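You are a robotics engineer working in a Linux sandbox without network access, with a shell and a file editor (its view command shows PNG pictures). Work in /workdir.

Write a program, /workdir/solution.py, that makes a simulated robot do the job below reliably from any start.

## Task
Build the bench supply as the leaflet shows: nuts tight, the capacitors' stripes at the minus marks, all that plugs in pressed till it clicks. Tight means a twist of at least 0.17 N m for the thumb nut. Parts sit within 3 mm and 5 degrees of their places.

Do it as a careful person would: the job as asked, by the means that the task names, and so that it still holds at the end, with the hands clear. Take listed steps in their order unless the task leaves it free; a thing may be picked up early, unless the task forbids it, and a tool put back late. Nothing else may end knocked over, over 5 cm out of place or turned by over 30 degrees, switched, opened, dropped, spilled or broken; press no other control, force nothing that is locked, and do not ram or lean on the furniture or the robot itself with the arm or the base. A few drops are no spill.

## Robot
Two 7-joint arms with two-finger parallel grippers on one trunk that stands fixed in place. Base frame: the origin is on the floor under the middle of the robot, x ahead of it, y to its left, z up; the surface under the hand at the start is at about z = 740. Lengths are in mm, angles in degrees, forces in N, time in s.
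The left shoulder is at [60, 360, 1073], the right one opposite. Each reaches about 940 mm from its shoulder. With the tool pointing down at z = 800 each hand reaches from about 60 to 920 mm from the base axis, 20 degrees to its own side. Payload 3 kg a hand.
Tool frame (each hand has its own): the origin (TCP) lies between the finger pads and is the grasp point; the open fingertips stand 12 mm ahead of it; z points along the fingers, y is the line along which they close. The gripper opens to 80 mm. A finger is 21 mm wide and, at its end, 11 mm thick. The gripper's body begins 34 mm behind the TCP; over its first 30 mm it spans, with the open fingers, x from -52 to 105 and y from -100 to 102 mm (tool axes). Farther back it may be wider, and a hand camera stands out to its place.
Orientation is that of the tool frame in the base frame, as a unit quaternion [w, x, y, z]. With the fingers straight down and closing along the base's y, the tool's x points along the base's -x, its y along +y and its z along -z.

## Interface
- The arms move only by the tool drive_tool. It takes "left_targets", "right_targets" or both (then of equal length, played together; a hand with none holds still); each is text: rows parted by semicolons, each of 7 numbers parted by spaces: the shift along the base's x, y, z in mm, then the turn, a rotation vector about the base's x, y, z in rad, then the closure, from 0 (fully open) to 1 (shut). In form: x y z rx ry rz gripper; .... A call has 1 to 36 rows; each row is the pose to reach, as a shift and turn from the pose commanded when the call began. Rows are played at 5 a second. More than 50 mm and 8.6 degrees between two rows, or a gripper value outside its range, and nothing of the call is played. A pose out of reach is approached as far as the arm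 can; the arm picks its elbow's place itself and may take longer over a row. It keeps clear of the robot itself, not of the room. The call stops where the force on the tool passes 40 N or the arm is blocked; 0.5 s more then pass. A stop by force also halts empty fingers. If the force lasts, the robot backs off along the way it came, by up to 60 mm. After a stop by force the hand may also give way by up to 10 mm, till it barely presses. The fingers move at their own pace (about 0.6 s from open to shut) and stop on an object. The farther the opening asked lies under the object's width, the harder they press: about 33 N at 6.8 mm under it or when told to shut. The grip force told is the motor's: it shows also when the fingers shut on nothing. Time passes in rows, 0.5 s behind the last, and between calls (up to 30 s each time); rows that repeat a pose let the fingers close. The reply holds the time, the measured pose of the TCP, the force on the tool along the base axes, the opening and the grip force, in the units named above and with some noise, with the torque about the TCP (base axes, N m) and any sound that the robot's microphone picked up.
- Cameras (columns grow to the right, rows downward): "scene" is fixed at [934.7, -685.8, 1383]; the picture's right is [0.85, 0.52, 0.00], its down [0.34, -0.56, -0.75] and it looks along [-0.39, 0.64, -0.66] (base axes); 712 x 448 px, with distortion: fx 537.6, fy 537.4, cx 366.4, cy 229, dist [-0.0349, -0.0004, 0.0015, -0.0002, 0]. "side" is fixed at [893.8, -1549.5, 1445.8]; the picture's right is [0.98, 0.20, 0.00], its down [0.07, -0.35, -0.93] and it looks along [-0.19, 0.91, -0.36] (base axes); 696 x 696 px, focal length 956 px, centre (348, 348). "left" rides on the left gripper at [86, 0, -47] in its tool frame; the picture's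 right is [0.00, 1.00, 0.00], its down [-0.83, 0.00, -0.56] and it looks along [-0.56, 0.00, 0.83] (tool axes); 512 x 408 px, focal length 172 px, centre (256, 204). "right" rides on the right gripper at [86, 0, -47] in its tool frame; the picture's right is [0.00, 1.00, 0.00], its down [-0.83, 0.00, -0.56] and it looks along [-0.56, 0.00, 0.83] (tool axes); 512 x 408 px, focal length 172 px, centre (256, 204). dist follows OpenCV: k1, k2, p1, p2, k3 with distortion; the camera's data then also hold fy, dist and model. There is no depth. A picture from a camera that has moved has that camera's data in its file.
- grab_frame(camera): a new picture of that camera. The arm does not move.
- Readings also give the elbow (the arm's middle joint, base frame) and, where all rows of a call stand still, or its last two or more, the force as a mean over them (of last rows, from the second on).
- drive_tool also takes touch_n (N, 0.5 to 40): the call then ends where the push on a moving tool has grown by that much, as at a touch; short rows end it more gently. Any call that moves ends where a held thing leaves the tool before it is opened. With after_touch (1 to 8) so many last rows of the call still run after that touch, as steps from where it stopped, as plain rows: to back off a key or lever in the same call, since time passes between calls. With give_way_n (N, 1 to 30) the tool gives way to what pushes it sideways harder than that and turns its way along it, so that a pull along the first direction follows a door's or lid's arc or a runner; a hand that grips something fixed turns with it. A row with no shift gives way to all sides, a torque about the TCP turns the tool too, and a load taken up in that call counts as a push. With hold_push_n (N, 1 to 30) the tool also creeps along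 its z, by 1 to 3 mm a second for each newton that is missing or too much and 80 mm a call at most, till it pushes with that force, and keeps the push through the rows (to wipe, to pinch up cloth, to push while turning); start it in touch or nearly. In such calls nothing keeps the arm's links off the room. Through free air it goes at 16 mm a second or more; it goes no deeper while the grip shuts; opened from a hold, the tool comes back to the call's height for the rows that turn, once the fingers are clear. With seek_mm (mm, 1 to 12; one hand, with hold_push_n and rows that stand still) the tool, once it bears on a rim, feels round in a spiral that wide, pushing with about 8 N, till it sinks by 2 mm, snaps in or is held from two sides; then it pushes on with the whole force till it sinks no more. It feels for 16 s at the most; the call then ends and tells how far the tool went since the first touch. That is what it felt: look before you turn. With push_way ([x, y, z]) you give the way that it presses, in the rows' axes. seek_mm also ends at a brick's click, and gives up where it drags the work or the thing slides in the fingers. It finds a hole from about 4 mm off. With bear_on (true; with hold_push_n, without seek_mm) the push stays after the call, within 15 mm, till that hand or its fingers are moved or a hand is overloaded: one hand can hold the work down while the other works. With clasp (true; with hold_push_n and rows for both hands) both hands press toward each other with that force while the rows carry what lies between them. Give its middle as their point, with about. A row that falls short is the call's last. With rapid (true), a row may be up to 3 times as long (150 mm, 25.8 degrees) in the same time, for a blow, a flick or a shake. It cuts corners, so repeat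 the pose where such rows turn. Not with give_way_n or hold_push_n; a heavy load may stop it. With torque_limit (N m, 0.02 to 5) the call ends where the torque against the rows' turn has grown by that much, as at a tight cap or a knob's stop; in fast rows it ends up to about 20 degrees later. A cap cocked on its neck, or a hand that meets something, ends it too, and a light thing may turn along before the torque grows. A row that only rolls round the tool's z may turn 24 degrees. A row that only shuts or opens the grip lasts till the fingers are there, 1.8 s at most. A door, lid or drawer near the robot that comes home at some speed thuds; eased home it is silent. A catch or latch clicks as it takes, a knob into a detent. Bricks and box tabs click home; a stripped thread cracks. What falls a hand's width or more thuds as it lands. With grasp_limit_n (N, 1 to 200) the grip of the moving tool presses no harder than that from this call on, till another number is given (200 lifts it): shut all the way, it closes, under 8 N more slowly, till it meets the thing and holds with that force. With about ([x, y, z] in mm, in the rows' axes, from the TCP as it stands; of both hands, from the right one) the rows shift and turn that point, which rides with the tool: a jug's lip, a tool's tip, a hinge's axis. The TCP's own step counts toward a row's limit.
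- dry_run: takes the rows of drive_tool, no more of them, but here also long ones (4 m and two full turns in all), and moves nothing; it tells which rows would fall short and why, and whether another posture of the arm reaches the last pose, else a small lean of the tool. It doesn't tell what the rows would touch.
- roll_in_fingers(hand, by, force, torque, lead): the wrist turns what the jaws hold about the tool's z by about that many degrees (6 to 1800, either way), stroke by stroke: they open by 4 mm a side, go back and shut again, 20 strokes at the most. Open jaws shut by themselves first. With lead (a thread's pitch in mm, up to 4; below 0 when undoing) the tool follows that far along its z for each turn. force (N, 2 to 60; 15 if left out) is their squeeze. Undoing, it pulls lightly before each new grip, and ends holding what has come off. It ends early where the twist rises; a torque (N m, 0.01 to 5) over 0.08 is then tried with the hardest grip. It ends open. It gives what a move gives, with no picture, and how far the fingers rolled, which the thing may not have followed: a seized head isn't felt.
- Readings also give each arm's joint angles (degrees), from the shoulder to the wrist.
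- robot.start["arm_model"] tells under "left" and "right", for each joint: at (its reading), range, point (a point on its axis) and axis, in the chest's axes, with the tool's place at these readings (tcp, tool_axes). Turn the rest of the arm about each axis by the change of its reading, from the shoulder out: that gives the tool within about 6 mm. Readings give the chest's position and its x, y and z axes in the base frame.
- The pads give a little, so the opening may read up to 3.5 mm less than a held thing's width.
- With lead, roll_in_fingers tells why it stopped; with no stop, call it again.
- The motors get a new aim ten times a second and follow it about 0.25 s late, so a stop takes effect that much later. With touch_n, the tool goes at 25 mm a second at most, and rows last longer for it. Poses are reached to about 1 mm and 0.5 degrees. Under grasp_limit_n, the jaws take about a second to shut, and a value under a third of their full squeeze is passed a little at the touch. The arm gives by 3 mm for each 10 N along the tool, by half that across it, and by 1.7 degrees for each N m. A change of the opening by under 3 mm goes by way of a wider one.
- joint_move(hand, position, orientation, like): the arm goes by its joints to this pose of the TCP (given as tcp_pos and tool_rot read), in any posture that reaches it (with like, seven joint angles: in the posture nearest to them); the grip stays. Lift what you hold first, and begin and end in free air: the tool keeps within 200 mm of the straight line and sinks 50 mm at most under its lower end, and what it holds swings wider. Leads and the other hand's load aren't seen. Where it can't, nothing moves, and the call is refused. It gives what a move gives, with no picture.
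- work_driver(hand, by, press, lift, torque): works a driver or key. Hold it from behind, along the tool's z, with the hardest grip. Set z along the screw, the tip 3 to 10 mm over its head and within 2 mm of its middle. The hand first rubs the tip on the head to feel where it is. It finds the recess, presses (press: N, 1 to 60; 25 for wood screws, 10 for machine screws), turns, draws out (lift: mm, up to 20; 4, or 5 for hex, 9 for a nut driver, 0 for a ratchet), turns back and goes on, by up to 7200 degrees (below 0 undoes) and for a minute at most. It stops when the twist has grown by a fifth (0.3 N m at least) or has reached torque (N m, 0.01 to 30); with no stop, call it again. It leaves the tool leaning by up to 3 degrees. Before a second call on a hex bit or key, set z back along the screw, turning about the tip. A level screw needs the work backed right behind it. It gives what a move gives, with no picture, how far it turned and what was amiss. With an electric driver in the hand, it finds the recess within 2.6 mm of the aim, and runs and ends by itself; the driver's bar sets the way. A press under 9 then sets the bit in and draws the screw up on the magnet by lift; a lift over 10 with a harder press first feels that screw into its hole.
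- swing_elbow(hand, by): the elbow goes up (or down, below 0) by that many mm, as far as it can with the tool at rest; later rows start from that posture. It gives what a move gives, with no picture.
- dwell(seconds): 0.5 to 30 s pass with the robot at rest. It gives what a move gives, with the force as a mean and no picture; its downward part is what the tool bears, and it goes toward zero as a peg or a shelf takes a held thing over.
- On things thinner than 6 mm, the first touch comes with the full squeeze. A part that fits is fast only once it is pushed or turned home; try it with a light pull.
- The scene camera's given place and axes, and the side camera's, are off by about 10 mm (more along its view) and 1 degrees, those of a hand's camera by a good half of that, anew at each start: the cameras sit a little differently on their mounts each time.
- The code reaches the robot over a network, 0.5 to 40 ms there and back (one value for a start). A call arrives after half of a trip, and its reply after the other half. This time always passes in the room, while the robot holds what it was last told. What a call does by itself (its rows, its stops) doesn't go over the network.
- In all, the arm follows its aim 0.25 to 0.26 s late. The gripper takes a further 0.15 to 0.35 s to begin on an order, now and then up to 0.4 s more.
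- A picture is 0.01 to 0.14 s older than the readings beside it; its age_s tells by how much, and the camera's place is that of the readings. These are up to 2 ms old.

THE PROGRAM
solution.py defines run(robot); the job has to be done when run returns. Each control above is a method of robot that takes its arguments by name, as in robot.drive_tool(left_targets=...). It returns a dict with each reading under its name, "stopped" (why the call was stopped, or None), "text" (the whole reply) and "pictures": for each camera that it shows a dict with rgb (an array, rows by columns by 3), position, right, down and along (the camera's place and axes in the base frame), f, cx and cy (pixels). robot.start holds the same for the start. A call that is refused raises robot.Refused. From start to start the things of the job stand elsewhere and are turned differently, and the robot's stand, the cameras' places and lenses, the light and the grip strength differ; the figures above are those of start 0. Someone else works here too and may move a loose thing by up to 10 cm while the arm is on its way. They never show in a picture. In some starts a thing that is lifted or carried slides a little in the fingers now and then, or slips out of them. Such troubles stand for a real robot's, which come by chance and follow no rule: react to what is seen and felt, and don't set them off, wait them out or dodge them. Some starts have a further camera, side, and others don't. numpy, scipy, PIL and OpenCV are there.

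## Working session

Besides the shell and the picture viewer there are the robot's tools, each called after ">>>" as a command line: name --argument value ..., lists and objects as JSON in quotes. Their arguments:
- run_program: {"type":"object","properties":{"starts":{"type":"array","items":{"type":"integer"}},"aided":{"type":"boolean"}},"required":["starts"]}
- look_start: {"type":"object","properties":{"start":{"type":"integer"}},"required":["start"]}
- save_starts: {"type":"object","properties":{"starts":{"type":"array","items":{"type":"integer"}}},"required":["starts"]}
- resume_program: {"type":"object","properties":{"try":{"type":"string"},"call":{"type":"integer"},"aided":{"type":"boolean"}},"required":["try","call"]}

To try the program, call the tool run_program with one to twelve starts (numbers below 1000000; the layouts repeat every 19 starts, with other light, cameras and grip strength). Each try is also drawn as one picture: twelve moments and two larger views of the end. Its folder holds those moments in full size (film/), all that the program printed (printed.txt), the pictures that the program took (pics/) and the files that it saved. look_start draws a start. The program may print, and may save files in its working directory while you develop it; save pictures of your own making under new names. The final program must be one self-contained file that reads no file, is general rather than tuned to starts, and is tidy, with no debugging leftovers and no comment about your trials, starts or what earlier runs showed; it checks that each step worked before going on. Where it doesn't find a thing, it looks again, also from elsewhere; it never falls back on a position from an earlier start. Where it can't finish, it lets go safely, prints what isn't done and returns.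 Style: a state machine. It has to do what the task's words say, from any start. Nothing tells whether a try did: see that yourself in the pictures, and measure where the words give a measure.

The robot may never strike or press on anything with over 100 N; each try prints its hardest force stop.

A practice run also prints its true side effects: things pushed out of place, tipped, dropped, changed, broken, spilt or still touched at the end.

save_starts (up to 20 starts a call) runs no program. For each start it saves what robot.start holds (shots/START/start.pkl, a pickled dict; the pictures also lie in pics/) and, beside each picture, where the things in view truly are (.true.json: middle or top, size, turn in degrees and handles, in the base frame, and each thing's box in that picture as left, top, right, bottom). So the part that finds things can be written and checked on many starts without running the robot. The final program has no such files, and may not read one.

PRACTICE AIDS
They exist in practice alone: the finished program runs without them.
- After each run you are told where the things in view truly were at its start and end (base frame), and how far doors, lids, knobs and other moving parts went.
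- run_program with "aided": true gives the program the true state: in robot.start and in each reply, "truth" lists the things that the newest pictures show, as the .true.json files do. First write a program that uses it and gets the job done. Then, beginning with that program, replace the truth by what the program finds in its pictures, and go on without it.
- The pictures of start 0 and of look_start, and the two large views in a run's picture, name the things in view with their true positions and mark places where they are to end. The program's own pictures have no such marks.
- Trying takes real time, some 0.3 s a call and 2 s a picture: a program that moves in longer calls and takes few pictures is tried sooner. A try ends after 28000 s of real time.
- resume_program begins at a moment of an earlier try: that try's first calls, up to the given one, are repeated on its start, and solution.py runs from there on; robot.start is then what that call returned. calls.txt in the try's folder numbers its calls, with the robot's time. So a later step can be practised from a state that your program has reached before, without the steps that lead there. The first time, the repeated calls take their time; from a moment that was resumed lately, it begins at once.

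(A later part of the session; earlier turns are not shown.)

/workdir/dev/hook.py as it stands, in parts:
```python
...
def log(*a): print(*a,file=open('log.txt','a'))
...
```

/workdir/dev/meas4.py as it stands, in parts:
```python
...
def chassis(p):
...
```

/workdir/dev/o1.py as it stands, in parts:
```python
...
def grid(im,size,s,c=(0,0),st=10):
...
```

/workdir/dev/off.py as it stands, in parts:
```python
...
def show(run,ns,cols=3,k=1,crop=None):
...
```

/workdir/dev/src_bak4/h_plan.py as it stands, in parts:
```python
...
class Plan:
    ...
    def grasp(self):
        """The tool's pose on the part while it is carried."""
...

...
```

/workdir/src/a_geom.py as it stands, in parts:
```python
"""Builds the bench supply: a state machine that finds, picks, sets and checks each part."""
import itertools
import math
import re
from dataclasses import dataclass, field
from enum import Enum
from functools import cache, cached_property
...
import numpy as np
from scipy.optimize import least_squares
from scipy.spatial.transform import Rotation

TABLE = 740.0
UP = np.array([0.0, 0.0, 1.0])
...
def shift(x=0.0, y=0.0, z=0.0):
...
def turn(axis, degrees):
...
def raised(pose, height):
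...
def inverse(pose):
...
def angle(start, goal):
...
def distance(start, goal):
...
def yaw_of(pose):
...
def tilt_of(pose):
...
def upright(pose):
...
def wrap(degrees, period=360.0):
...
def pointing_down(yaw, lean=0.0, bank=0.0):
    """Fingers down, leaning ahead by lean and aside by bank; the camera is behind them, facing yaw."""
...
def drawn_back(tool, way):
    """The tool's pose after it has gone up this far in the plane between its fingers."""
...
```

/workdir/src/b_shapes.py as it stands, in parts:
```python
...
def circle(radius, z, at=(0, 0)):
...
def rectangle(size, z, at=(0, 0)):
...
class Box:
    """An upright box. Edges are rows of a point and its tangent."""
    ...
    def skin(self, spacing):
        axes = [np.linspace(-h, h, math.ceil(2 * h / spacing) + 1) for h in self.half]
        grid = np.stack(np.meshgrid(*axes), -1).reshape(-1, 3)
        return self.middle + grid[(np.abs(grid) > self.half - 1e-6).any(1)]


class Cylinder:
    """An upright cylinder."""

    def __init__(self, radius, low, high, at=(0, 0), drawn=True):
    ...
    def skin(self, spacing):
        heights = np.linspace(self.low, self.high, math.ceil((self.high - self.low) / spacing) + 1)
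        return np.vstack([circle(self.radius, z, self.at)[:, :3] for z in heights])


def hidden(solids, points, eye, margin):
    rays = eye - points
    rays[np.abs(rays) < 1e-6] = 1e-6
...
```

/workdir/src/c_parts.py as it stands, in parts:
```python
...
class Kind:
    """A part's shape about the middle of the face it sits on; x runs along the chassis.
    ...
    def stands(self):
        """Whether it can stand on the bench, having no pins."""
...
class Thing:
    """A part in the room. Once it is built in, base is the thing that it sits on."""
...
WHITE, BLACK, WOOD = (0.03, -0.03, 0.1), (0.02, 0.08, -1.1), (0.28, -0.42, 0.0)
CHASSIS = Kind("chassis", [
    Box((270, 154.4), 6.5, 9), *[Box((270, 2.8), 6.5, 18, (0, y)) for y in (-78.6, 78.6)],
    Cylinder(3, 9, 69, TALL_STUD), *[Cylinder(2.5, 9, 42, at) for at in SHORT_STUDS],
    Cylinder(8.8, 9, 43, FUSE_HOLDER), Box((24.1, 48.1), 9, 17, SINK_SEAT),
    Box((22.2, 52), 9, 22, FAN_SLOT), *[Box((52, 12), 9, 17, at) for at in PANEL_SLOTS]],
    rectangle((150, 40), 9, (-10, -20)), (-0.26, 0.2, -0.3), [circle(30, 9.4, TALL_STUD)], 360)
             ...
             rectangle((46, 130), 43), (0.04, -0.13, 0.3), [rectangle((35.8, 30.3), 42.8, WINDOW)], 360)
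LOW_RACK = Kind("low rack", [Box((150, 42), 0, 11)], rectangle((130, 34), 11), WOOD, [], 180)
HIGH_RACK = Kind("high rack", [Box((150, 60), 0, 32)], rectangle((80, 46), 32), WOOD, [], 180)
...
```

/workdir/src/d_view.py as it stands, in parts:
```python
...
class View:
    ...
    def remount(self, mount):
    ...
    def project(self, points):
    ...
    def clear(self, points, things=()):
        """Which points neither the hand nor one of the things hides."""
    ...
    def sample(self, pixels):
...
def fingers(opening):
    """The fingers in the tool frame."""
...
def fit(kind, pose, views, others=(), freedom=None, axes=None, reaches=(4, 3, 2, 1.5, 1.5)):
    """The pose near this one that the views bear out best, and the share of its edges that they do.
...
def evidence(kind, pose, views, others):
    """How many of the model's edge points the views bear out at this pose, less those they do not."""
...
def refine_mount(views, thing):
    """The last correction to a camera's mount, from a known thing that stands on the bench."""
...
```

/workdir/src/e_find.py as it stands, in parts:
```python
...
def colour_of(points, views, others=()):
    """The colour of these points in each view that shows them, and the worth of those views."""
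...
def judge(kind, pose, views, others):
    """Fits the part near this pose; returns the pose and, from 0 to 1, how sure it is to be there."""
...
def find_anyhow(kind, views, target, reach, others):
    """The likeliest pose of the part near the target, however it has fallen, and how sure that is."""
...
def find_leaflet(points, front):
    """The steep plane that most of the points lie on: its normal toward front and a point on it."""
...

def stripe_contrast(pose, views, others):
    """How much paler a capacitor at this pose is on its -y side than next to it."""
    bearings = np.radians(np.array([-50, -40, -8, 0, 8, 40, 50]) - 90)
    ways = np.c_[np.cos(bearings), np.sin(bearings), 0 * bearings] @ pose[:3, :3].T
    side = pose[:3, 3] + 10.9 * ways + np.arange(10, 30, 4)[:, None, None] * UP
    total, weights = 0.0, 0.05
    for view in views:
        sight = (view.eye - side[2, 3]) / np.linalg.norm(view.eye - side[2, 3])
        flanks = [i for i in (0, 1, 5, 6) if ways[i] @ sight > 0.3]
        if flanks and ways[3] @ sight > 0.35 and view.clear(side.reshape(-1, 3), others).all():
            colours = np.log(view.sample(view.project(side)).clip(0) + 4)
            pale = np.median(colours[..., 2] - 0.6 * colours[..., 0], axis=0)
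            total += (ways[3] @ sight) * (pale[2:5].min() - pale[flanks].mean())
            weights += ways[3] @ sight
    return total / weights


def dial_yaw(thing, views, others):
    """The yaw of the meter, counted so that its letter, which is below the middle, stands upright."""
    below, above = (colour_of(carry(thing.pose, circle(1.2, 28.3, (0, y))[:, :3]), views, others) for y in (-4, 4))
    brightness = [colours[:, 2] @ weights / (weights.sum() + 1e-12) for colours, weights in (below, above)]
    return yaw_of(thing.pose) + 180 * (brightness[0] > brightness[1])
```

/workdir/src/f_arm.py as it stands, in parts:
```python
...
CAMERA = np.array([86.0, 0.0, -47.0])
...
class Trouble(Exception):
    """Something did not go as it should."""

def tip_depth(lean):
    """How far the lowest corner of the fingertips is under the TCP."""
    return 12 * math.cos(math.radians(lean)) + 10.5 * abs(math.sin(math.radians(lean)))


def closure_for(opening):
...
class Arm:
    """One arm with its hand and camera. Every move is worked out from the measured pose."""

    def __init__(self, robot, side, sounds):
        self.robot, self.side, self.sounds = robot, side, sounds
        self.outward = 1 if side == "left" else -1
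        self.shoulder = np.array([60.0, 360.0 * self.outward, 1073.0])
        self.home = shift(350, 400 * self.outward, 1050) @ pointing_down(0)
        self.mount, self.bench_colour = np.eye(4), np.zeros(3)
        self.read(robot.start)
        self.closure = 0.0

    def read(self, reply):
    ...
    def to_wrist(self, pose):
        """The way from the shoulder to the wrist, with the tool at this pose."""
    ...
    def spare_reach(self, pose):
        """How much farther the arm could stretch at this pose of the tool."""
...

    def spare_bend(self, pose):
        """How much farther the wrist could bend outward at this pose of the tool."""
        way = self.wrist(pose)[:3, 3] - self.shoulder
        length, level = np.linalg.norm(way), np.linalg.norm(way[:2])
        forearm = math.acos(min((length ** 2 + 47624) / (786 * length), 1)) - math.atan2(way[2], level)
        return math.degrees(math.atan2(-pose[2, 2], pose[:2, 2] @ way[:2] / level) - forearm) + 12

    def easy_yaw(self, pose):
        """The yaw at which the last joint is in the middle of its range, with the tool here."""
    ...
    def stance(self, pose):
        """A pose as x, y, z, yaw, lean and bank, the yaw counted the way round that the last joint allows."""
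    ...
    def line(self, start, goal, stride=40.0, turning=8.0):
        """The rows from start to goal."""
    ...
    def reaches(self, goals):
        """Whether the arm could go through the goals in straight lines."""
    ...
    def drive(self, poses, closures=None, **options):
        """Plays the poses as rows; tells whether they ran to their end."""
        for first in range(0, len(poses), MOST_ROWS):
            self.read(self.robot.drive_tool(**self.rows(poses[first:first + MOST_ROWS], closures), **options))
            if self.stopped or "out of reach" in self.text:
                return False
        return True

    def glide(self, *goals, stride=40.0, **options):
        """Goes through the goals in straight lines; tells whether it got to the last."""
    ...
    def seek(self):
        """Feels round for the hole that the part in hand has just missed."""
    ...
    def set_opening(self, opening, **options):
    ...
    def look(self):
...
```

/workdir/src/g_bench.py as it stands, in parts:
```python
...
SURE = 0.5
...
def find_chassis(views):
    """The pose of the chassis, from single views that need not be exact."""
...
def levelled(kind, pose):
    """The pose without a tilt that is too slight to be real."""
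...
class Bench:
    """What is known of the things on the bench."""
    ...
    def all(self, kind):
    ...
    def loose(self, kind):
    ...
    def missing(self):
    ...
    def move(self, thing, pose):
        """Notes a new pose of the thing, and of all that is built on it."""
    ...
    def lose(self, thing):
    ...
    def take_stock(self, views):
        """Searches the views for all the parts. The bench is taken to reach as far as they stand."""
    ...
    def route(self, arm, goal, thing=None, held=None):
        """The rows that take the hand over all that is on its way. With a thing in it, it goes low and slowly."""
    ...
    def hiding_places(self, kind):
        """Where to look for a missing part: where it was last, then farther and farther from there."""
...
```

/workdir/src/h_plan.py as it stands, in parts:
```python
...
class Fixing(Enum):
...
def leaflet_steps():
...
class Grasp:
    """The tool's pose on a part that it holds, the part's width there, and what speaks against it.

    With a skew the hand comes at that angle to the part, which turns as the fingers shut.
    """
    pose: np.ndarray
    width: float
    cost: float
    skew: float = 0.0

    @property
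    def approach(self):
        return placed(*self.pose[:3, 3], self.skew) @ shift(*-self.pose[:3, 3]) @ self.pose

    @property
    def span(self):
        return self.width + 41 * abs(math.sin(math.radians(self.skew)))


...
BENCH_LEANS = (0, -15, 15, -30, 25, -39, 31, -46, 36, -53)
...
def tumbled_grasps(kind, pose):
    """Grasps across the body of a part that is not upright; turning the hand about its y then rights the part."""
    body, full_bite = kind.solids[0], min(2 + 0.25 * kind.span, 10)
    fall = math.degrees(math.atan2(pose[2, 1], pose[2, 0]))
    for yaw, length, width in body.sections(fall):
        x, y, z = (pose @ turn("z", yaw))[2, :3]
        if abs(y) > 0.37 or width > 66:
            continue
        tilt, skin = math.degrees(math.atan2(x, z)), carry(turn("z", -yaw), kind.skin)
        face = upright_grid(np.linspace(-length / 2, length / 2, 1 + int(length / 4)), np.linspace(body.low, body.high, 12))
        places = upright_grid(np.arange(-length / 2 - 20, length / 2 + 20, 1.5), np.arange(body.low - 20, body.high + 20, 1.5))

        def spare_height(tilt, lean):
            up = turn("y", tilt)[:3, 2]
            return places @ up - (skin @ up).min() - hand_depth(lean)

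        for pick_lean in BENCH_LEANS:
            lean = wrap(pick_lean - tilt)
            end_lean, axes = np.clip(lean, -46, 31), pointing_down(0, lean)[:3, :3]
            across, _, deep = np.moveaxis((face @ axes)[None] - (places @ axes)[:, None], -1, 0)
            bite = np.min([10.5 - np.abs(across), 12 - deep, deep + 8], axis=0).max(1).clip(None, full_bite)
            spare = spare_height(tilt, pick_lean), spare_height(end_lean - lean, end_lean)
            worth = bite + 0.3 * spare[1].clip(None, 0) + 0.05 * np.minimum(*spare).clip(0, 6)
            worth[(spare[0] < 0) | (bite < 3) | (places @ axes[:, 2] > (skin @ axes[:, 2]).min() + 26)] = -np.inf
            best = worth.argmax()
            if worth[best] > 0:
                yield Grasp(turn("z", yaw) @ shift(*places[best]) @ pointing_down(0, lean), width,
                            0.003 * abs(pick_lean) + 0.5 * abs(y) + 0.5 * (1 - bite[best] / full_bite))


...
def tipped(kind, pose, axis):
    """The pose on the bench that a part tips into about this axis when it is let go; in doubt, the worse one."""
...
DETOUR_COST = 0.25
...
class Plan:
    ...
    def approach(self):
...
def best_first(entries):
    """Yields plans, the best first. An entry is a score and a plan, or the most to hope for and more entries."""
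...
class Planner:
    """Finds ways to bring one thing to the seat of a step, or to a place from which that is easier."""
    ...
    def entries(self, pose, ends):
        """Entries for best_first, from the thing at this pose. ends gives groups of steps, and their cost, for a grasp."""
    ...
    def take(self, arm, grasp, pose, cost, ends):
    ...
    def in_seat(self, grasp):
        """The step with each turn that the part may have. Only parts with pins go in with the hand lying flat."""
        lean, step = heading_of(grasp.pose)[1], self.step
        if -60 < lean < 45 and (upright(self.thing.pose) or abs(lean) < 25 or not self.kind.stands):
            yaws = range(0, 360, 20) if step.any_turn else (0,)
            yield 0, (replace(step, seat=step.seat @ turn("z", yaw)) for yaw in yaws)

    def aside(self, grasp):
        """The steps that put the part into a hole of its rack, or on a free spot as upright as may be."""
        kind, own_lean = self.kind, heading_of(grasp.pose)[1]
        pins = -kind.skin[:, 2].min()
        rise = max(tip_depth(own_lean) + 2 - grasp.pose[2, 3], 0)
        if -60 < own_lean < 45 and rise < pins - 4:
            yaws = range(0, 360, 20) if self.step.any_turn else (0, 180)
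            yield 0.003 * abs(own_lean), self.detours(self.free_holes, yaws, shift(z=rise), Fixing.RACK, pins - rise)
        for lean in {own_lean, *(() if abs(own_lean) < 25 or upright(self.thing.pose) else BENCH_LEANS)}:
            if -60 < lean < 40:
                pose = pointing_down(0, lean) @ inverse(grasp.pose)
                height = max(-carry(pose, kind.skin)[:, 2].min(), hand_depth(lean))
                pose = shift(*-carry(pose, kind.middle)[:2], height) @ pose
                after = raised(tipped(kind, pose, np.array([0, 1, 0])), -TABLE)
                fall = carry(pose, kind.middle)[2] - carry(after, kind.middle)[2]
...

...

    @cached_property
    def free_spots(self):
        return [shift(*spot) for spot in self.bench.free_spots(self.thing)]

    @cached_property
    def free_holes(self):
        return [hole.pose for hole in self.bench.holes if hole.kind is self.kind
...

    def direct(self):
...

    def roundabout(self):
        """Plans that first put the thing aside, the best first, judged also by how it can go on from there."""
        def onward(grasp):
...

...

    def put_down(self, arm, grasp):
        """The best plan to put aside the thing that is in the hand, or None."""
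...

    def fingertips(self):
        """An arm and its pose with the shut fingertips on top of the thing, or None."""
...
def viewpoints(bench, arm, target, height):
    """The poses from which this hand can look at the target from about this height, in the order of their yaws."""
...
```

```bash
cd /workdir && cat > dev/ed.py <<'EOF'
def sub(f,a,b):
    f='/workdir/src/'+f if '/' not in f else f
    s=open(f).read();assert s.count(a)==1,(f,a[:60],s.count(a));open(f,'w').write(s.replace(a,b))
def cut(f,a,b,new):
    "replace from the start of a up to (not including) b"
    f='/workdir/src/'+f if '/' not in f else f
    s=open(f).read();assert s.count(a)==1,(f,a[:60],s.count(a));i=s.index(a);j=s.index(b,i) if b else len(s);open(f,'w').write(s[:i]+new+s[j:])
EOF
python3 - <<'EOF'
exec(open('/workdir/dev/ed.py').read())
sub('a_geom.py','import itertools\n','import heapq\nimport itertools\n')
sub('a_geom.py','import dataclass, field\n','import dataclass, field, replace\n')
sub('a_geom.py','from scipy.optimize import least_squares\n','from scipy.ndimage import maximum_filter1d\nfrom scipy.optimize import least_squares\nfrom scipy.spatial import KDTree\n')
sub('b_shapes.py','''        return self.middle + grid[(np.abs(grid) > self.half - 1e-6).any(1)]
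''','''        return self.middle + grid[(np.abs(grid) > self.half - 1e-6).any(1)]

    def sections(self, first_yaw):
        """The yaws at which fingers can shut on it, with the length of the face they meet and its width."""
        return [(yaw, *(self.size[::-1] if yaw % 180 else self.size)) for yaw in range(0, 360, 90)]
''')
sub('b_shapes.py','''        return np.vstack([circle(self.radius, z, self.at)[:, :3] for z in heights])
''','''        return np.vstack([circle(self.radius, z, self.at)[:, :3] for z in heights])

    def sections(self, first_yaw):
        return [(first_yaw + yaw, 0, 2 * self.radius) for yaw in range(0, 360, 20)]
''')
sub('c_parts.py','''LOW_RACK = Kind(''','''STAND = Kind("board's stand", [Box((186, 56), 0, 12)], rectangle((130, 8), 12), WOOD, [], 180)
LOW_RACK = Kind(''')
cut('e_find.py','def stripe_contrast(',None,'''def stripe_contrast(pose, views, others):
    """How much paler a capacitor at this pose is on its -y side than next to it; a little, if that is not seen."""
    bearings = np.radians(np.array([-50, -40, -8, 0, 8, 40, 50]) - 90)
    ways = np.c_[np.cos(bearings), np.sin(bearings), 0 * bearings] @ pose[:3, :3].T
    side = pose[:3, 3] + 10.9 * ways + np.arange(10, 30, 4)[:, None, None] * pose[:3, 2]
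    total, weights = 0.015, 0.05
    for view in views:
        sight = (view.eye - side[2, 3]) / np.linalg.norm(view.eye - side[2, 3])
        flanks = [i for i in (0, 1, 5, 6) if ways[i] @ sight > 0.3]
        if flanks and ways[3] @ sight > 0.35 and view.clear(side.reshape(-1, 3), others).all():
            colours = np.log(view.sample(view.project(side)).clip(0) + 4)
            pale = np.median(colours[..., 2] - 0.6 * colours[..., 0], axis=0)
            total += (ways[3] @ sight) * (pale[2:5].min() - pale[flanks].mean())
            weights += ways[3] @ sight
    return total / weights


def turned_by_pins(thing, views, others):
    """The capacitor's pose, turned about its axis as its pins and its stripe show."""
    return max((thing.pose @ turn("z", roll) for roll in range(0, 360, 4)),
               key=lambda pose: evidence(thing.kind, pose, views, others) + 15 * stripe_contrast(pose, views, others))


def turned_by_dial(thing, views, others):
    """The meter's pose, turned so that its letter, which is below the middle, stands upright."""
    below, above = (colour_of(carry(thing.pose, circle(1.2, 28.3, (0, y))[:, :3]), views, others) for y in (-4, 4))
    brightness = [colours[:, 2] @ weights / (weights.sum() + 1e-12) for colours, weights in (below, above)]
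    return thing.pose @ turn("z", 180 * (brightness[0] > brightness[1]))
''')
sub('f_arm.py','''    def spare_bend(self, pose):''','''    def within_reach(self, pose, spare):
        """The pose, drawn toward the shoulder till the arm has this much reach to spare."""
        way = self.to_wrist(pose)[:2]
        return shift(*way / np.linalg.norm(way) * min(self.spare_reach(pose) - spare, 0)) @ pose

    def spare_bend(self, pose):''')
sub('f_arm.py','''        self.read(robot.start)
        self.closure = 0.0
''','''        self.closure, self.held = 0.0, None
        self.read(robot.start)
''')
sub('f_arm.py','''    """One arm with its hand and camera. Every move is worked out from the measured pose."""''','''    """One arm with its hand and camera. Every move is worked out from the measured pose.

    held is the pose, in the tool frame, of the part that it carries.
    """''')
sub('f_arm.py','''            if self.stopped or "out of reach" in self.text:
''','''            if self.held is not None and "left the tool" in self.text:
                raise Slip("the part has slipped out of the fingers")
            if self.stopped or "out of reach" in self.text:
''')
sub('f_arm.py','''def tip_depth(lean):''','''class Slip(Trouble):
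    """The part is no longer in the hand."""


def tip_depth(lean):''')
sub('h_plan.py','''    With a skew the hand comes at that angle to the part, which turns as the fingers shut.
    """
    pose: np.ndarray
    width: float
    cost: float
    skew: float = 0.0
''','''    With a skew the hand comes at that angle to the part, which turns as the fingers shut.
    """
    pose: np.ndarray
    width: float
    cost: float
    skew: float = 0.0
    tumbled: bool = False
''')
sub('h_plan.py','''0.5 * (1 - bite[best] / full_bite))''','''0.5 * (1 - bite[best] / full_bite), tumbled=True)''')
sub('h_plan.py','(upright(self.thing.pose) or abs(lean) < 25 or not self.kind.stands)','not (grasp.tumbled and abs(lean) > 25 and self.kind.stands)')
sub('h_plan.py','{own_lean, *(() if abs(own_lean) < 25 or upright(self.thing.pose) else BENCH_LEANS)}','(own_lean, *(BENCH_LEANS if grasp.tumbled and abs(own_lean) > 25 else ()))')
cut('h_plan.py','    def roundabout(self):','    def put_down(','''    def onward(self, grasp):
        yield from self.in_seat(grasp)
        if grasp.tumbled:
            yield from ((cost + DETOUR_COST, steps) for cost, steps in self.aside(grasp))

    def roundabout(self):
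        """Plans that first put the thing aside, the best first, judged also by how it can go on from there."""
        found = {}
        for plan in itertools.islice(best_first(self.entries(self.thing.pose, self.aside)), 300):
            after = self.bench.seat(plan.step)
            if plan.step.fixing is Fixing.REST:
                after = tipped(self.kind, after, (after @ plan.grasp.pose)[:3, 1])
            key = round(tilt_of(after) / 30), round(plan.end.stance[3] / 60), plan.arm.side
            if key not in found and len(found) < 10:
                following = next(best_first(self.entries(after, self.onward)), None)
                score = min(plan.score + tilt_of(after) / 60, following.score if following else -5)
                found[key] = replace(plan, score=score + 0.05 * plan.score - DETOUR_COST)
        return sorted(found.values(), key=lambda plan: -plan.score)

''')
EOF
cat > src/i_job.py <<'EOF'


# ---------------------------------------------------------------- the job

# Where each hand's camera looks from, in the chassis's frame: x, y, z, yaw from that frame's y, and lean.
VIEWPOINTS = {
    "right": ((190, 60, 190, -90, 0), (200, 90, 200, -50, 10), (230, -80, 250, 0, 0), (250, -210, 170, 0, 0),
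              (170, -70, 210, 0, 25), (50, 20, 220, 0, -15), (100, -40, 190, 60, 0), (200, 130, 200, 140, -15),
              (310, 100, 210, 140, -25)),
    "left": ((-230, -120, 250, 0, 0), (-255, -130, 170, 0, 0), (-145, -72, 190, 0, 25), (-5, -60, 190, 0, 0),
             (-60, 90, 220, 0, -20), (-195, 50, 170, 0, 0), (-275, 30, 190, -60, 0), (-145, 10, 190, -90, 0),
             (-145, 110, 190, -130, 0))}
MOST_SETBACKS = 12
TIGHT = 0.25
# How far above its seat a part may still be when it has gone in.
SEATED = {Fixing.RACK: 1.5, Fixing.STACK: 1.5, Fixing.SCREW: 8, Fixing.CLIP: 6}


class State(Enum):
    SURVEY = "survey"
    CHOOSE = "choose"
    LOCATE = "locate"
    PICK = "pick"
    CARRY = "carry"
    INSERT = "insert"
    FASTEN = "fasten"
    RELEASE = "release"
    PRESS = "press"
    CHECK = "check"
    RECOVER = "recover"
    LET_GO = "let_go"
    FINISH = "finish"
    DONE = "done"


class Job:
    """The state machine. Each state is a method that returns the next state or raises Trouble."""

    def __init__(self, robot):
        self.robot, self.sounds = robot, []
        self.arms = [Arm(robot, side, self.sounds) for side in ("right", "left")]
        self.todo, self.blocked, self.plugged, self.setbacks = leaflet_steps(), [], [], 0
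        self.bench = self.plan = self.located = None

    @property
    def arm(self):
        """The arm in use; the other one waits at its home."""
        return self.arms[0]

    def run(self):
        state = State.SURVEY
        while state is not State.DONE:
            try:
                state = getattr(self, state.value)()
            except (Trouble, self.robot.Refused) as trouble:
                print(f"{state.value}: {trouble}")
                if isinstance(trouble, Slip):
                    self.part_is_loose()
                self.setbacks += 1
                state = {State.RECOVER: State.LET_GO, State.LET_GO: State.FINISH,
                         State.FINISH: State.DONE}.get(state, State.RECOVER)

    # -------- states

    def survey(self):
        """Finds the chassis, then looks all round it with each hand, which also calibrates the cameras."""
        glimpses = [] if self.setbacks else [arm.view(self.robot.start) for arm in self.arms]
        for arm in self.arms:
            arm.glide(arm.home)
        bench = Bench(Thing(CHASSIS, find_chassis(itertools.chain(glimpses, self.overviews()))))
        views, points = [], []
        for arm in self.arms:
            self.use(arm)
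            own = [self.look_from(bench.chassis.pose, *viewpoint) for viewpoint in VIEWPOINTS[arm.side]]
            points.append(self.calibrate(own, bench.chassis))
            views += own
        bench.chassis.pose = fit(CHASSIS, bench.chassis.pose, views)[0]
        bench.leaflet = find_leaflet(np.vstack(points), bench.chassis.pose[:3, 3])
        bench.take_stock(views)
        self.bench = bench
        return State.CHOOSE

    def choose(self):
        """Plans the next step. A part that has tumbled, or is awkward to bring in one go, is first put aside."""
        self.plan = None
        if not self.todo or self.setbacks > MOST_SETBACKS:
            return State.FINISH
        if self.bench is None:
            return State.SURVEY
        if self.bench.missing():
            return State.LOCATE
        step = self.todo[0]
        things = self.bench.loose(step.kind)
        if self.located in things:
            things = [self.located]
            if step.fixing is Fixing.STACK and self.sits(self.located.pose, step):
                return self.tick_off(self.located)
        planners = [Planner(self.bench, self.arms, thing, step) for thing in things]
        plans = self.feasible(best_first(entry for planner in planners for entry in planner.direct()))
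        if not plans or plans[0].score < 0.4:
            plans += self.feasible(planners[0].roundabout())
        if not plans:
            self.blocked = []
            self.bench.lose(things[0])
            raise Trouble(f"there is no way to take the {step.kind.name}")
        self.plan = max(plans, key=lambda plan: plan.score)
        return State.PICK

    def locate(self):
        """Looks for a part that has been moved or has fallen, from all round each place where it may be."""
        bench = self.bench
        kind = bench.missing()[0]
        for target in bench.hiding_places(kind):
            views = self.look_round(target, kind)
            pose, sureness = find_anyhow(kind, views, target, 90, bench.things)
            middle = carry(pose, kind.middle)
            if sureness > 0.3 and (sureness < SURE or np.linalg.norm((middle - target)[:2]) > 35):
                views = self.look_round(middle - 10 * UP, kind)
                pose, sureness = find_anyhow(kind, views, middle, 30, bench.things)
            self.located = bench.found(kind, pose, views) if sureness > SURE else None
            if self.located:
                return State.CHOOSE
        print(f"the {kind.name} is not to be found")
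        return State.FINISH

    def pick(self):
        """Looks at the part from close by, takes it and lifts it."""
        plan, thing = self.plan, self.plan.thing
        self.use(plan.arm)
        arm = self.arm
        arm.closure = closure_for(plan.pick.opening)
        self.travel(drawn_back(plan.approach, 45))
        if thing is not self.located:
            pose, sureness = judge(thing.kind, thing.pose, [arm.look()], self.bench.others(thing))
            if sureness < 0.3:
                raise Trouble(f"the {thing.kind.name} is no longer where it was")
            thing.pose = pose
        if not all(arm.glide(drawn_back(plan.approach, height), stride=stride, touch_n=5)
                   for height, stride in ((4, 8), (0, 3))):
            self.blocked.append(plan.approach)
            raise Trouble(f"something is in the way to the {thing.kind.name}")
        arm.set_opening(0, grasp_limit_n=200)
        if not self.grips():
            raise Trouble(f"the fingers did not get the {thing.kind.name}")
        x, _, z = (inverse(arm.pose) @ thing.pose @ plan.grasp.pose)[:3, 3]
        arm.held = shift(x, 0, z) @ inverse(plan.grasp.pose)
        if not arm.glide(raised(arm.pose, 8 + thing.pose[2, 3] - thing.skin()[:, 2].min() * upright(thing.pose)
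                                - thing.pose[2, 3] * (not upright(thing.pose))), stride=5, touch_n=15):
            arm.held = None
            raise Trouble(f"the {thing.kind.name} did not come up")
        return State.CARRY

    def carry(self):
        """Brings the part over its seat and looks at both."""
        step = self.plan.step
        self.travel(raised(self.goal(), step.entry + (12 if step.detour else 20)))
        view = self.arm.look()
        self.check_hold(view)
        if not step.detour:
            self.check_base(view)
        return State.INSERT

    def insert(self):
        """Lowers the part into its seat. Where it lands on a rim it is set down anew, then felt in."""
        arm, step, clicks = self.arm, self.plan.step, self.clicks()
        floor = 3 if step.fixing is Fixing.CLIP else -4

        def seated():
            return self.clicks() > clicks if step.fixing is Fixing.PLUG else self.height() < SEATED[step.fixing]

        def on_rim():
            return not seated() and self.height() > step.entry - 1.5

        for attempt in range(3):
            for height, stride in ((8, 6), (4, 2), (1.5, 2))[attempt > 0:]:
                arm.glide(raised(self.goal(), step.entry + height), stride=stride, touch_n=4 + 11 * (attempt > 0))
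            arm.glide(raised(self.goal(), floor), stride=2, touch_n=4)
            if step.fixing is Fixing.REST:
                return State.RELEASE
            if self.height() > step.entry + 8:
                break
            for force in (8, 13, 19):
                if force > 8 and attempt > 0 and on_rim():
                    arm.seek()
                if seated() or force > 8 and on_rim():
                    break
                arm.press(force, self.height() - floor + (force / 2 if floor < 0 else 0))
            deep = step.fixing is not Fixing.PLUG and self.height() < min(step.entry - 4, SEATED[step.fixing] + 6)
            if self.grips() and (seated() or deep):
                return State.FASTEN if step.fixing is Fixing.SCREW else State.RELEASE
        raise Trouble(f"the {step.kind.name} did not go in")

    def fasten(self):
        """Spins the nut down with a light grip, stroke by stroke, then tightens it with a hard one."""
        arm, seat = self.arm, self.bench.seat(self.plan.step)
        height, snug = np.clip(self.height(), 0, 7), False
        seat[:2, 3] = (arm.pose @ arm.held)[:2, 3]
        self.plan.thing.pose, arm.held = seat, None
        for _ in range(20):
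            start = shift(*seat[:3, 3] + (height + 23) * UP) @ pointing_down(0)
            start = start @ turn("z", -arm.easy_yaw(start) - 140)
            arm.set_opening(33)
            if not arm.drive(arm.line(arm.pose, start, turning=22), rapid=True):
                raise Trouble("the hand cannot turn round the nut")
            arm.set_opening(0, grasp_limit_n=200 if snug else 12)
            if not self.grips():
                raise Trouble("the nut is not on its stud")
            angles = np.arange(2, 61, 2) if snug else np.arange(22, 287, 22)
            arm.drive([arm.pose @ shift(z=a / 360) @ turn("z", a) for a in angles], torque_limit=TIGHT if snug else 0.1)
            resisted = "torque grew" in arm.text
            if snug and resisted:
                return State.RELEASE
            height, snug = max(height - angles[-1] / 360, 0), resisted
        raise Trouble("the nut does not get tight")

    def release(self):
        """Lets go and draws the hand up."""
        arm, plan, step = self.arm, self.plan, self.plan.step
        plan.thing.pose = arm.pose @ arm.held if step.fixing is Fixing.REST else self.bench.seat(step)
        self.open_and_rise(plan.end.opening)
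        if step.detour:
            self.setbacks += 1
            plan.thing.pose = levelled(step.kind, plan.thing.pose)
            if plan.grasp.tumbled or plan.thing is self.located or not step.kind.stands:
                self.bench.lose(plan.thing)
            return State.CHOOSE
        if step.fixing in (Fixing.PLUG, Fixing.CLIP):
            self.plugged.append(plan.thing)
        return State.PRESS if self.clicks() < len(self.plugged) else State.CHECK

    def press(self):
        """Pushes on what is plugged in, the latest first, till every catch has been heard to take."""
        for thing in self.plugged[::-1]:
            found = Planner(self.bench, self.arms, thing, None).fingertips()
            if found:
                self.use(found[0])
                arm, tool = found
                arm.closure = 1.0
                self.travel(raised(tool, 20))
                arm.glide(raised(tool, 6), stride=5, touch_n=4)
                for force in (4, 9, 15):
                    if self.clicks() < len(self.plugged):
                        arm.press(force, arm.pose[2, 3] - tool[2, 3] + 2 + force / 2)
                arm.glide(raised(arm.pose, 30), stride=10)
            if self.clicks() >= len(self.plugged):
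                return State.CHECK
        self.plugged.pop()
        raise Trouble("a catch has not clicked")

    def check(self):
        """Looks whether a part that neither clicks nor gets tight sits where it should."""
        step, thing = self.plan.step, self.plan.thing
        if step.fixing is Fixing.STACK:
            pose, sureness = judge(thing.kind, thing.pose, [self.arm.look()], self.bench.others(thing))
            if sureness < 0.3 or not self.sits(pose, step):
                raise Trouble(f"the {thing.kind.name} is not seen in its place")
        return self.tick_off(thing)

    def recover(self):
        """After trouble, a part in the hand is tried once more and then put aside; any other is looked for anew."""
        arm, plan = self.arm, self.plan
        if plan is None:
            return State.CHOOSE
        if arm.held is None or not self.grips():
            return State.LET_GO
        plan.failures += 1
        if plan.failures > 1:
            aside = not plan.step.detour and Planner(self.bench, self.arms, plan.thing, plan.step).put_down(arm, plan.grasp)
            if not aside:
                return State.LET_GO
            self.plan, self.located = aside, plan.thing
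        arm.glide(raised(arm.pose, 8), stride=3, touch_n=15)
        return State.CARRY

    def let_go(self):
        """Sets down what may be in the hand, and notes the part as one to look for."""
        arm = self.arm
        if arm.held is not None and self.grips():
            arm.glide(raised(arm.pose, TABLE + 10 - arm.pose[2, 3]), stride=3, touch_n=4)
        self.part_is_loose()
        self.bench.lose(self.plan.thing)
        self.open_and_rise(self.plan.pick.opening)
        return State.CHOOSE

    def finish(self):
        """Tells what is not done, and takes the hand away."""
        for step in self.todo:
            print(f"not done: step {step.number}, the {step.kind.name} that {step.fixing.value}")
        self.travel(self.arm.home)
        return State.DONE

    # -------- keeping track

    def tick_off(self, thing):
        thing.base = self.bench.all(self.todo.pop(0).base)[0]
        self.located, self.blocked, self.setbacks = None, [], 0
        return State.CHOOSE

    def part_is_loose(self):
        if self.arm.held is not None:
            self.plan.thing.pose, self.arm.held = self.arm.pose @ self.arm.held, None

    def sits(self, pose, step):
        """Whether a part at this pose is in the seat of the step."""
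        seat = self.bench.seat(step)
        askew = 0 if step.any_turn else wrap(yaw_of(pose) - yaw_of(seat), step.kind.period or 360)
        return distance(pose, seat) < 2.8 and tilt_of(pose) < 3 and abs(askew) < 4.5

    def goal(self):
        """The tool's pose at which the part in hand sits in its seat."""
        return self.bench.seat(self.plan.step) @ inverse(self.arm.held)

    def height(self):
        """How far the part in hand is above its seat."""
        return self.arm.pose[2, 3] - self.goal()[2, 3]

    def clicks(self):
        """How many catches have taken and not let go again."""
        return self.sounds.count("snap") - self.sounds.count("pop")

    def grips(self):
        return self.arm.closure == 1 and -4 < self.arm.opening - self.plan.grasp.width < 3

    # -------- moving

    def use(self, arm):
        """Only one arm is over the bench at a time."""
        if arm is not self.arm:
            self.travel(self.arm.home)
            self.arms = self.arms[::-1]

    def travel(self, goal):
        arm = self.arm
        load = () if arm.held is None else (self.plan.thing, arm.held)
        rows = self.bench.route(arm, goal, *load) if self.bench else arm.line(arm.pose, goal)
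        if not arm.drive(rows + rows[-1:]):
            raise Trouble("the arm was stopped on its way")

    def open_and_rise(self, opening):
        arm = self.arm
        arm.held = None
        arm.set_opening(opening)
        arm.glide(drawn_back(arm.pose, 10), stride=5)
        arm.glide(drawn_back(arm.pose, 30))

    def feasible(self, plans):
        """A list with the first of the plans that the arm can really follow, or an empty one."""
        tried = []
        for plan in plans:
            end = self.bench.seat(plan.step) @ plan.grasp.pose
            if (any(distance(plan.approach, pose) < 6 and angle(plan.approach, pose) < 12 for pose in self.blocked)
                    or any(angle(plan.approach, a) < 5 and angle(end, b) < 60 for a, b in tried)):
                continue
            tried.append((plan.approach, end))
            over, above = raised(plan.approach, 70), raised(end, 70)
            self.use(plan.arm)
            if plan.arm.reaches([over, plan.approach, over, above, end]):
                return [plan]
            if len(tried) > 25:
                break
        return []

    # -------- looking

    def look_from(self, frame, x, y, z, yaw, lean):
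        """A picture with the camera at this place in the frame, facing yaw from the frame's y."""
        self.arm.glide(frame @ shift(x, y, z) @ pointing_down(90 + yaw, lean) @ shift(*-CAMERA))
        return self.arm.look()

    def overviews(self):
        """Pictures from high above the bench, one after the other."""
        for y, yaw in itertools.product((0, -200, 200), (-45, -90)):
            yield self.look_from(shift(z=TABLE), 450, y, 330, yaw, 0)

    def look_round(self, target, kind):
        """Up to four pictures of the target from all round, high enough to clear a part of this kind."""
        choices = [(arm, viewpoints(self.bench, arm, target, 42 + 1.5 * min(kind.span, 35))) for arm in self.arms]
        arm, tools = max(choices, key=lambda choice: min(len(choice[1]), 13))
        self.use(arm)
        tools = [tools[i] for i in sorted({int(share * len(tools)) for share in (0.1, 0.37, 0.63, 0.9)}) if tools]
        if tools and arm.stance(arm.pose)[3] > np.mean([arm.stance(tool)[3] for tool in tools]):
            tools.reverse()
        arm.closure, views = 0.0, []
        for tool in tools:
            arm.drive(self.bench.route(arm, tool) + [tool])
            views.append(arm.look())
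        return views or [arm.look()]

    def calibrate(self, views, chassis):
        """Learns the mount and the colour cast of the camera in use; returns the points found on the way."""
        arm = self.arm
        for view in views:
            view.remount(np.eye(4))
            view.bench_colour = np.zeros(3)
        mount, points = calibrate(views)
        for view in views:
            view.remount(mount)
        chassis.pose = fit(CHASSIS, chassis.pose, views, reaches=(8, 6, 4, 3, 2))[0]
        arm.mount = mount @ refine_mount(views, chassis)
        for view in views:
            view.remount(arm.mount)
        around = np.vstack([rectangle((300 + gap, 190 + gap), 0)[:, :3] for gap in (0, 20, 40)])
        arm.bench_colour = np.median(colour_of(carry(chassis.pose, around), views, [chassis])[0], axis=0)
        for view in views:
            view.bench_colour = arm.bench_colour
        return points

    def check_hold(self, view):
        """Sees whether the part has slid or turned in the fingers."""
        arm, plan, thing = self.arm, self.plan, self.plan.thing
        if not self.grips():
            raise Slip(f"the {thing.kind.name} is no longer in the fingers")
        others, believed = self.bench.others(thing), arm.pose @ arm.held
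        down = arm.pose[:3, :3] @ -plan.approach[2, :3]
        slid = [shift(*slide * down) @ believed for slide in (0, 3, 6)]
        pose, share = max((fit(thing.kind, pose, [view], others, (0.3, 0.3, 2, 0, 0, 0), reaches=(3, 2, 1.5))
                           for pose in slid), key=lambda entry: entry[1])
        slide = (pose - believed)[:3, 3] @ down
        pose = shift(*slide * down) @ believed if abs(slide) > 1.5 else believed
        turned, better = fit(thing.kind, pose, [view], others, (2, 0.3, 2, 0, 4, 2), arm.pose, reaches=(4, 3, 2, 1.5))
        thing.pose = turned if better > share + (0 if plan.grasp.tumbled else 0.2) else pose
        arm.held = inverse(arm.pose) @ thing.pose

    def check_base(self, view):
        """Sees where the chassis stands now, and the board or panel on it if the part is to go there."""
        bench, arm = self.bench, self.arm
        pose, share = fit(CHASSIS, bench.chassis.pose, [view], bench.others(bench.chassis))
        if share < 0.35:
            arm.glide(raised(arm.pose, 120), stride=25)
            bench.move(bench.chassis, find_chassis([arm.look()]))
            raise Trouble("the chassis was not where it had been")
        bench.move(bench.chassis, pose)
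        base = bench.all(self.plan.step.base)[0]
        if base is not bench.chassis:
            bench.move(base, fit(base.kind, base.pose, [view], bench.others(base), (1, 1, 0, 0, 0, 0.6))[0])


def run(robot):
    Job(robot).run()
EOF
python3 - <<'EOF'
exec(open('/workdir/dev/ed.py').read())
cut('i_job.py','        if not arm.glide(raised(arm.pose, 8 + thing.pose','            arm.held = None\n            raise','''        if not arm.glide(raised(arm.pose, 8 + thing.kind.pins * upright(thing.pose)), stride=5, touch_n=15):
''')
cut('c_parts.py','    @cached_property\n    def stands(self):','    @cached_property\n    def radius','''    @cached_property
    def pins(self):
        """How far its pins stand out; without any it can stand on the bench."""
        return max(0.0, -self.skin[:, 2].min())

''')
import re
for f in('g_bench','h_plan','i_job'):
    s=open(f'/workdir/src/{f}.py').read()
    s=re.sub(r'not ((?:\w+\.)*kind)\.stands',r'\1.pins',s);s=re.sub(r'((?:\w+\.)*kind)\.stands',r'not \1.pins',s)
    open(f'/workdir/src/{f}.py','w').write(s)
sub('h_plan.py','''        pins = -kind.skin[:, 2].min()
''','')
sub('h_plan.py','rise < pins - 4','rise < kind.pins - 4')
sub('h_plan.py','Fixing.RACK, pins - rise','Fixing.RACK, kind.pins - rise')
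EOF
grep -n "\.pins" src/*.py
```

```text
src/g_bench.py:111:        racks = [rack for rack in others if rack.kind in FURNITURE and upright(thing.pose) and kind.pins
src/h_plan.py:255:        if -60 < lean < 45 and not (grasp.tumbled and abs(lean) > 25 and not self.kind.pins):
src/h_plan.py:263:        if -60 < own_lean < 45 and rise < kind.pins - 4:
src/h_plan.py:265:            yield 0.003 * abs(own_lean), self.detours(self.free_holes, yaws, shift(z=rise), Fixing.RACK, kind.pins - rise)
src/i_job.py:147:        if not arm.glide(raised(arm.pose, 8 + thing.kind.pins * upright(thing.pose)), stride=5, touch_n=15):
src/i_job.py:223:            if plan.grasp.tumbled or plan.thing is self.located or step.kind.pins:
```

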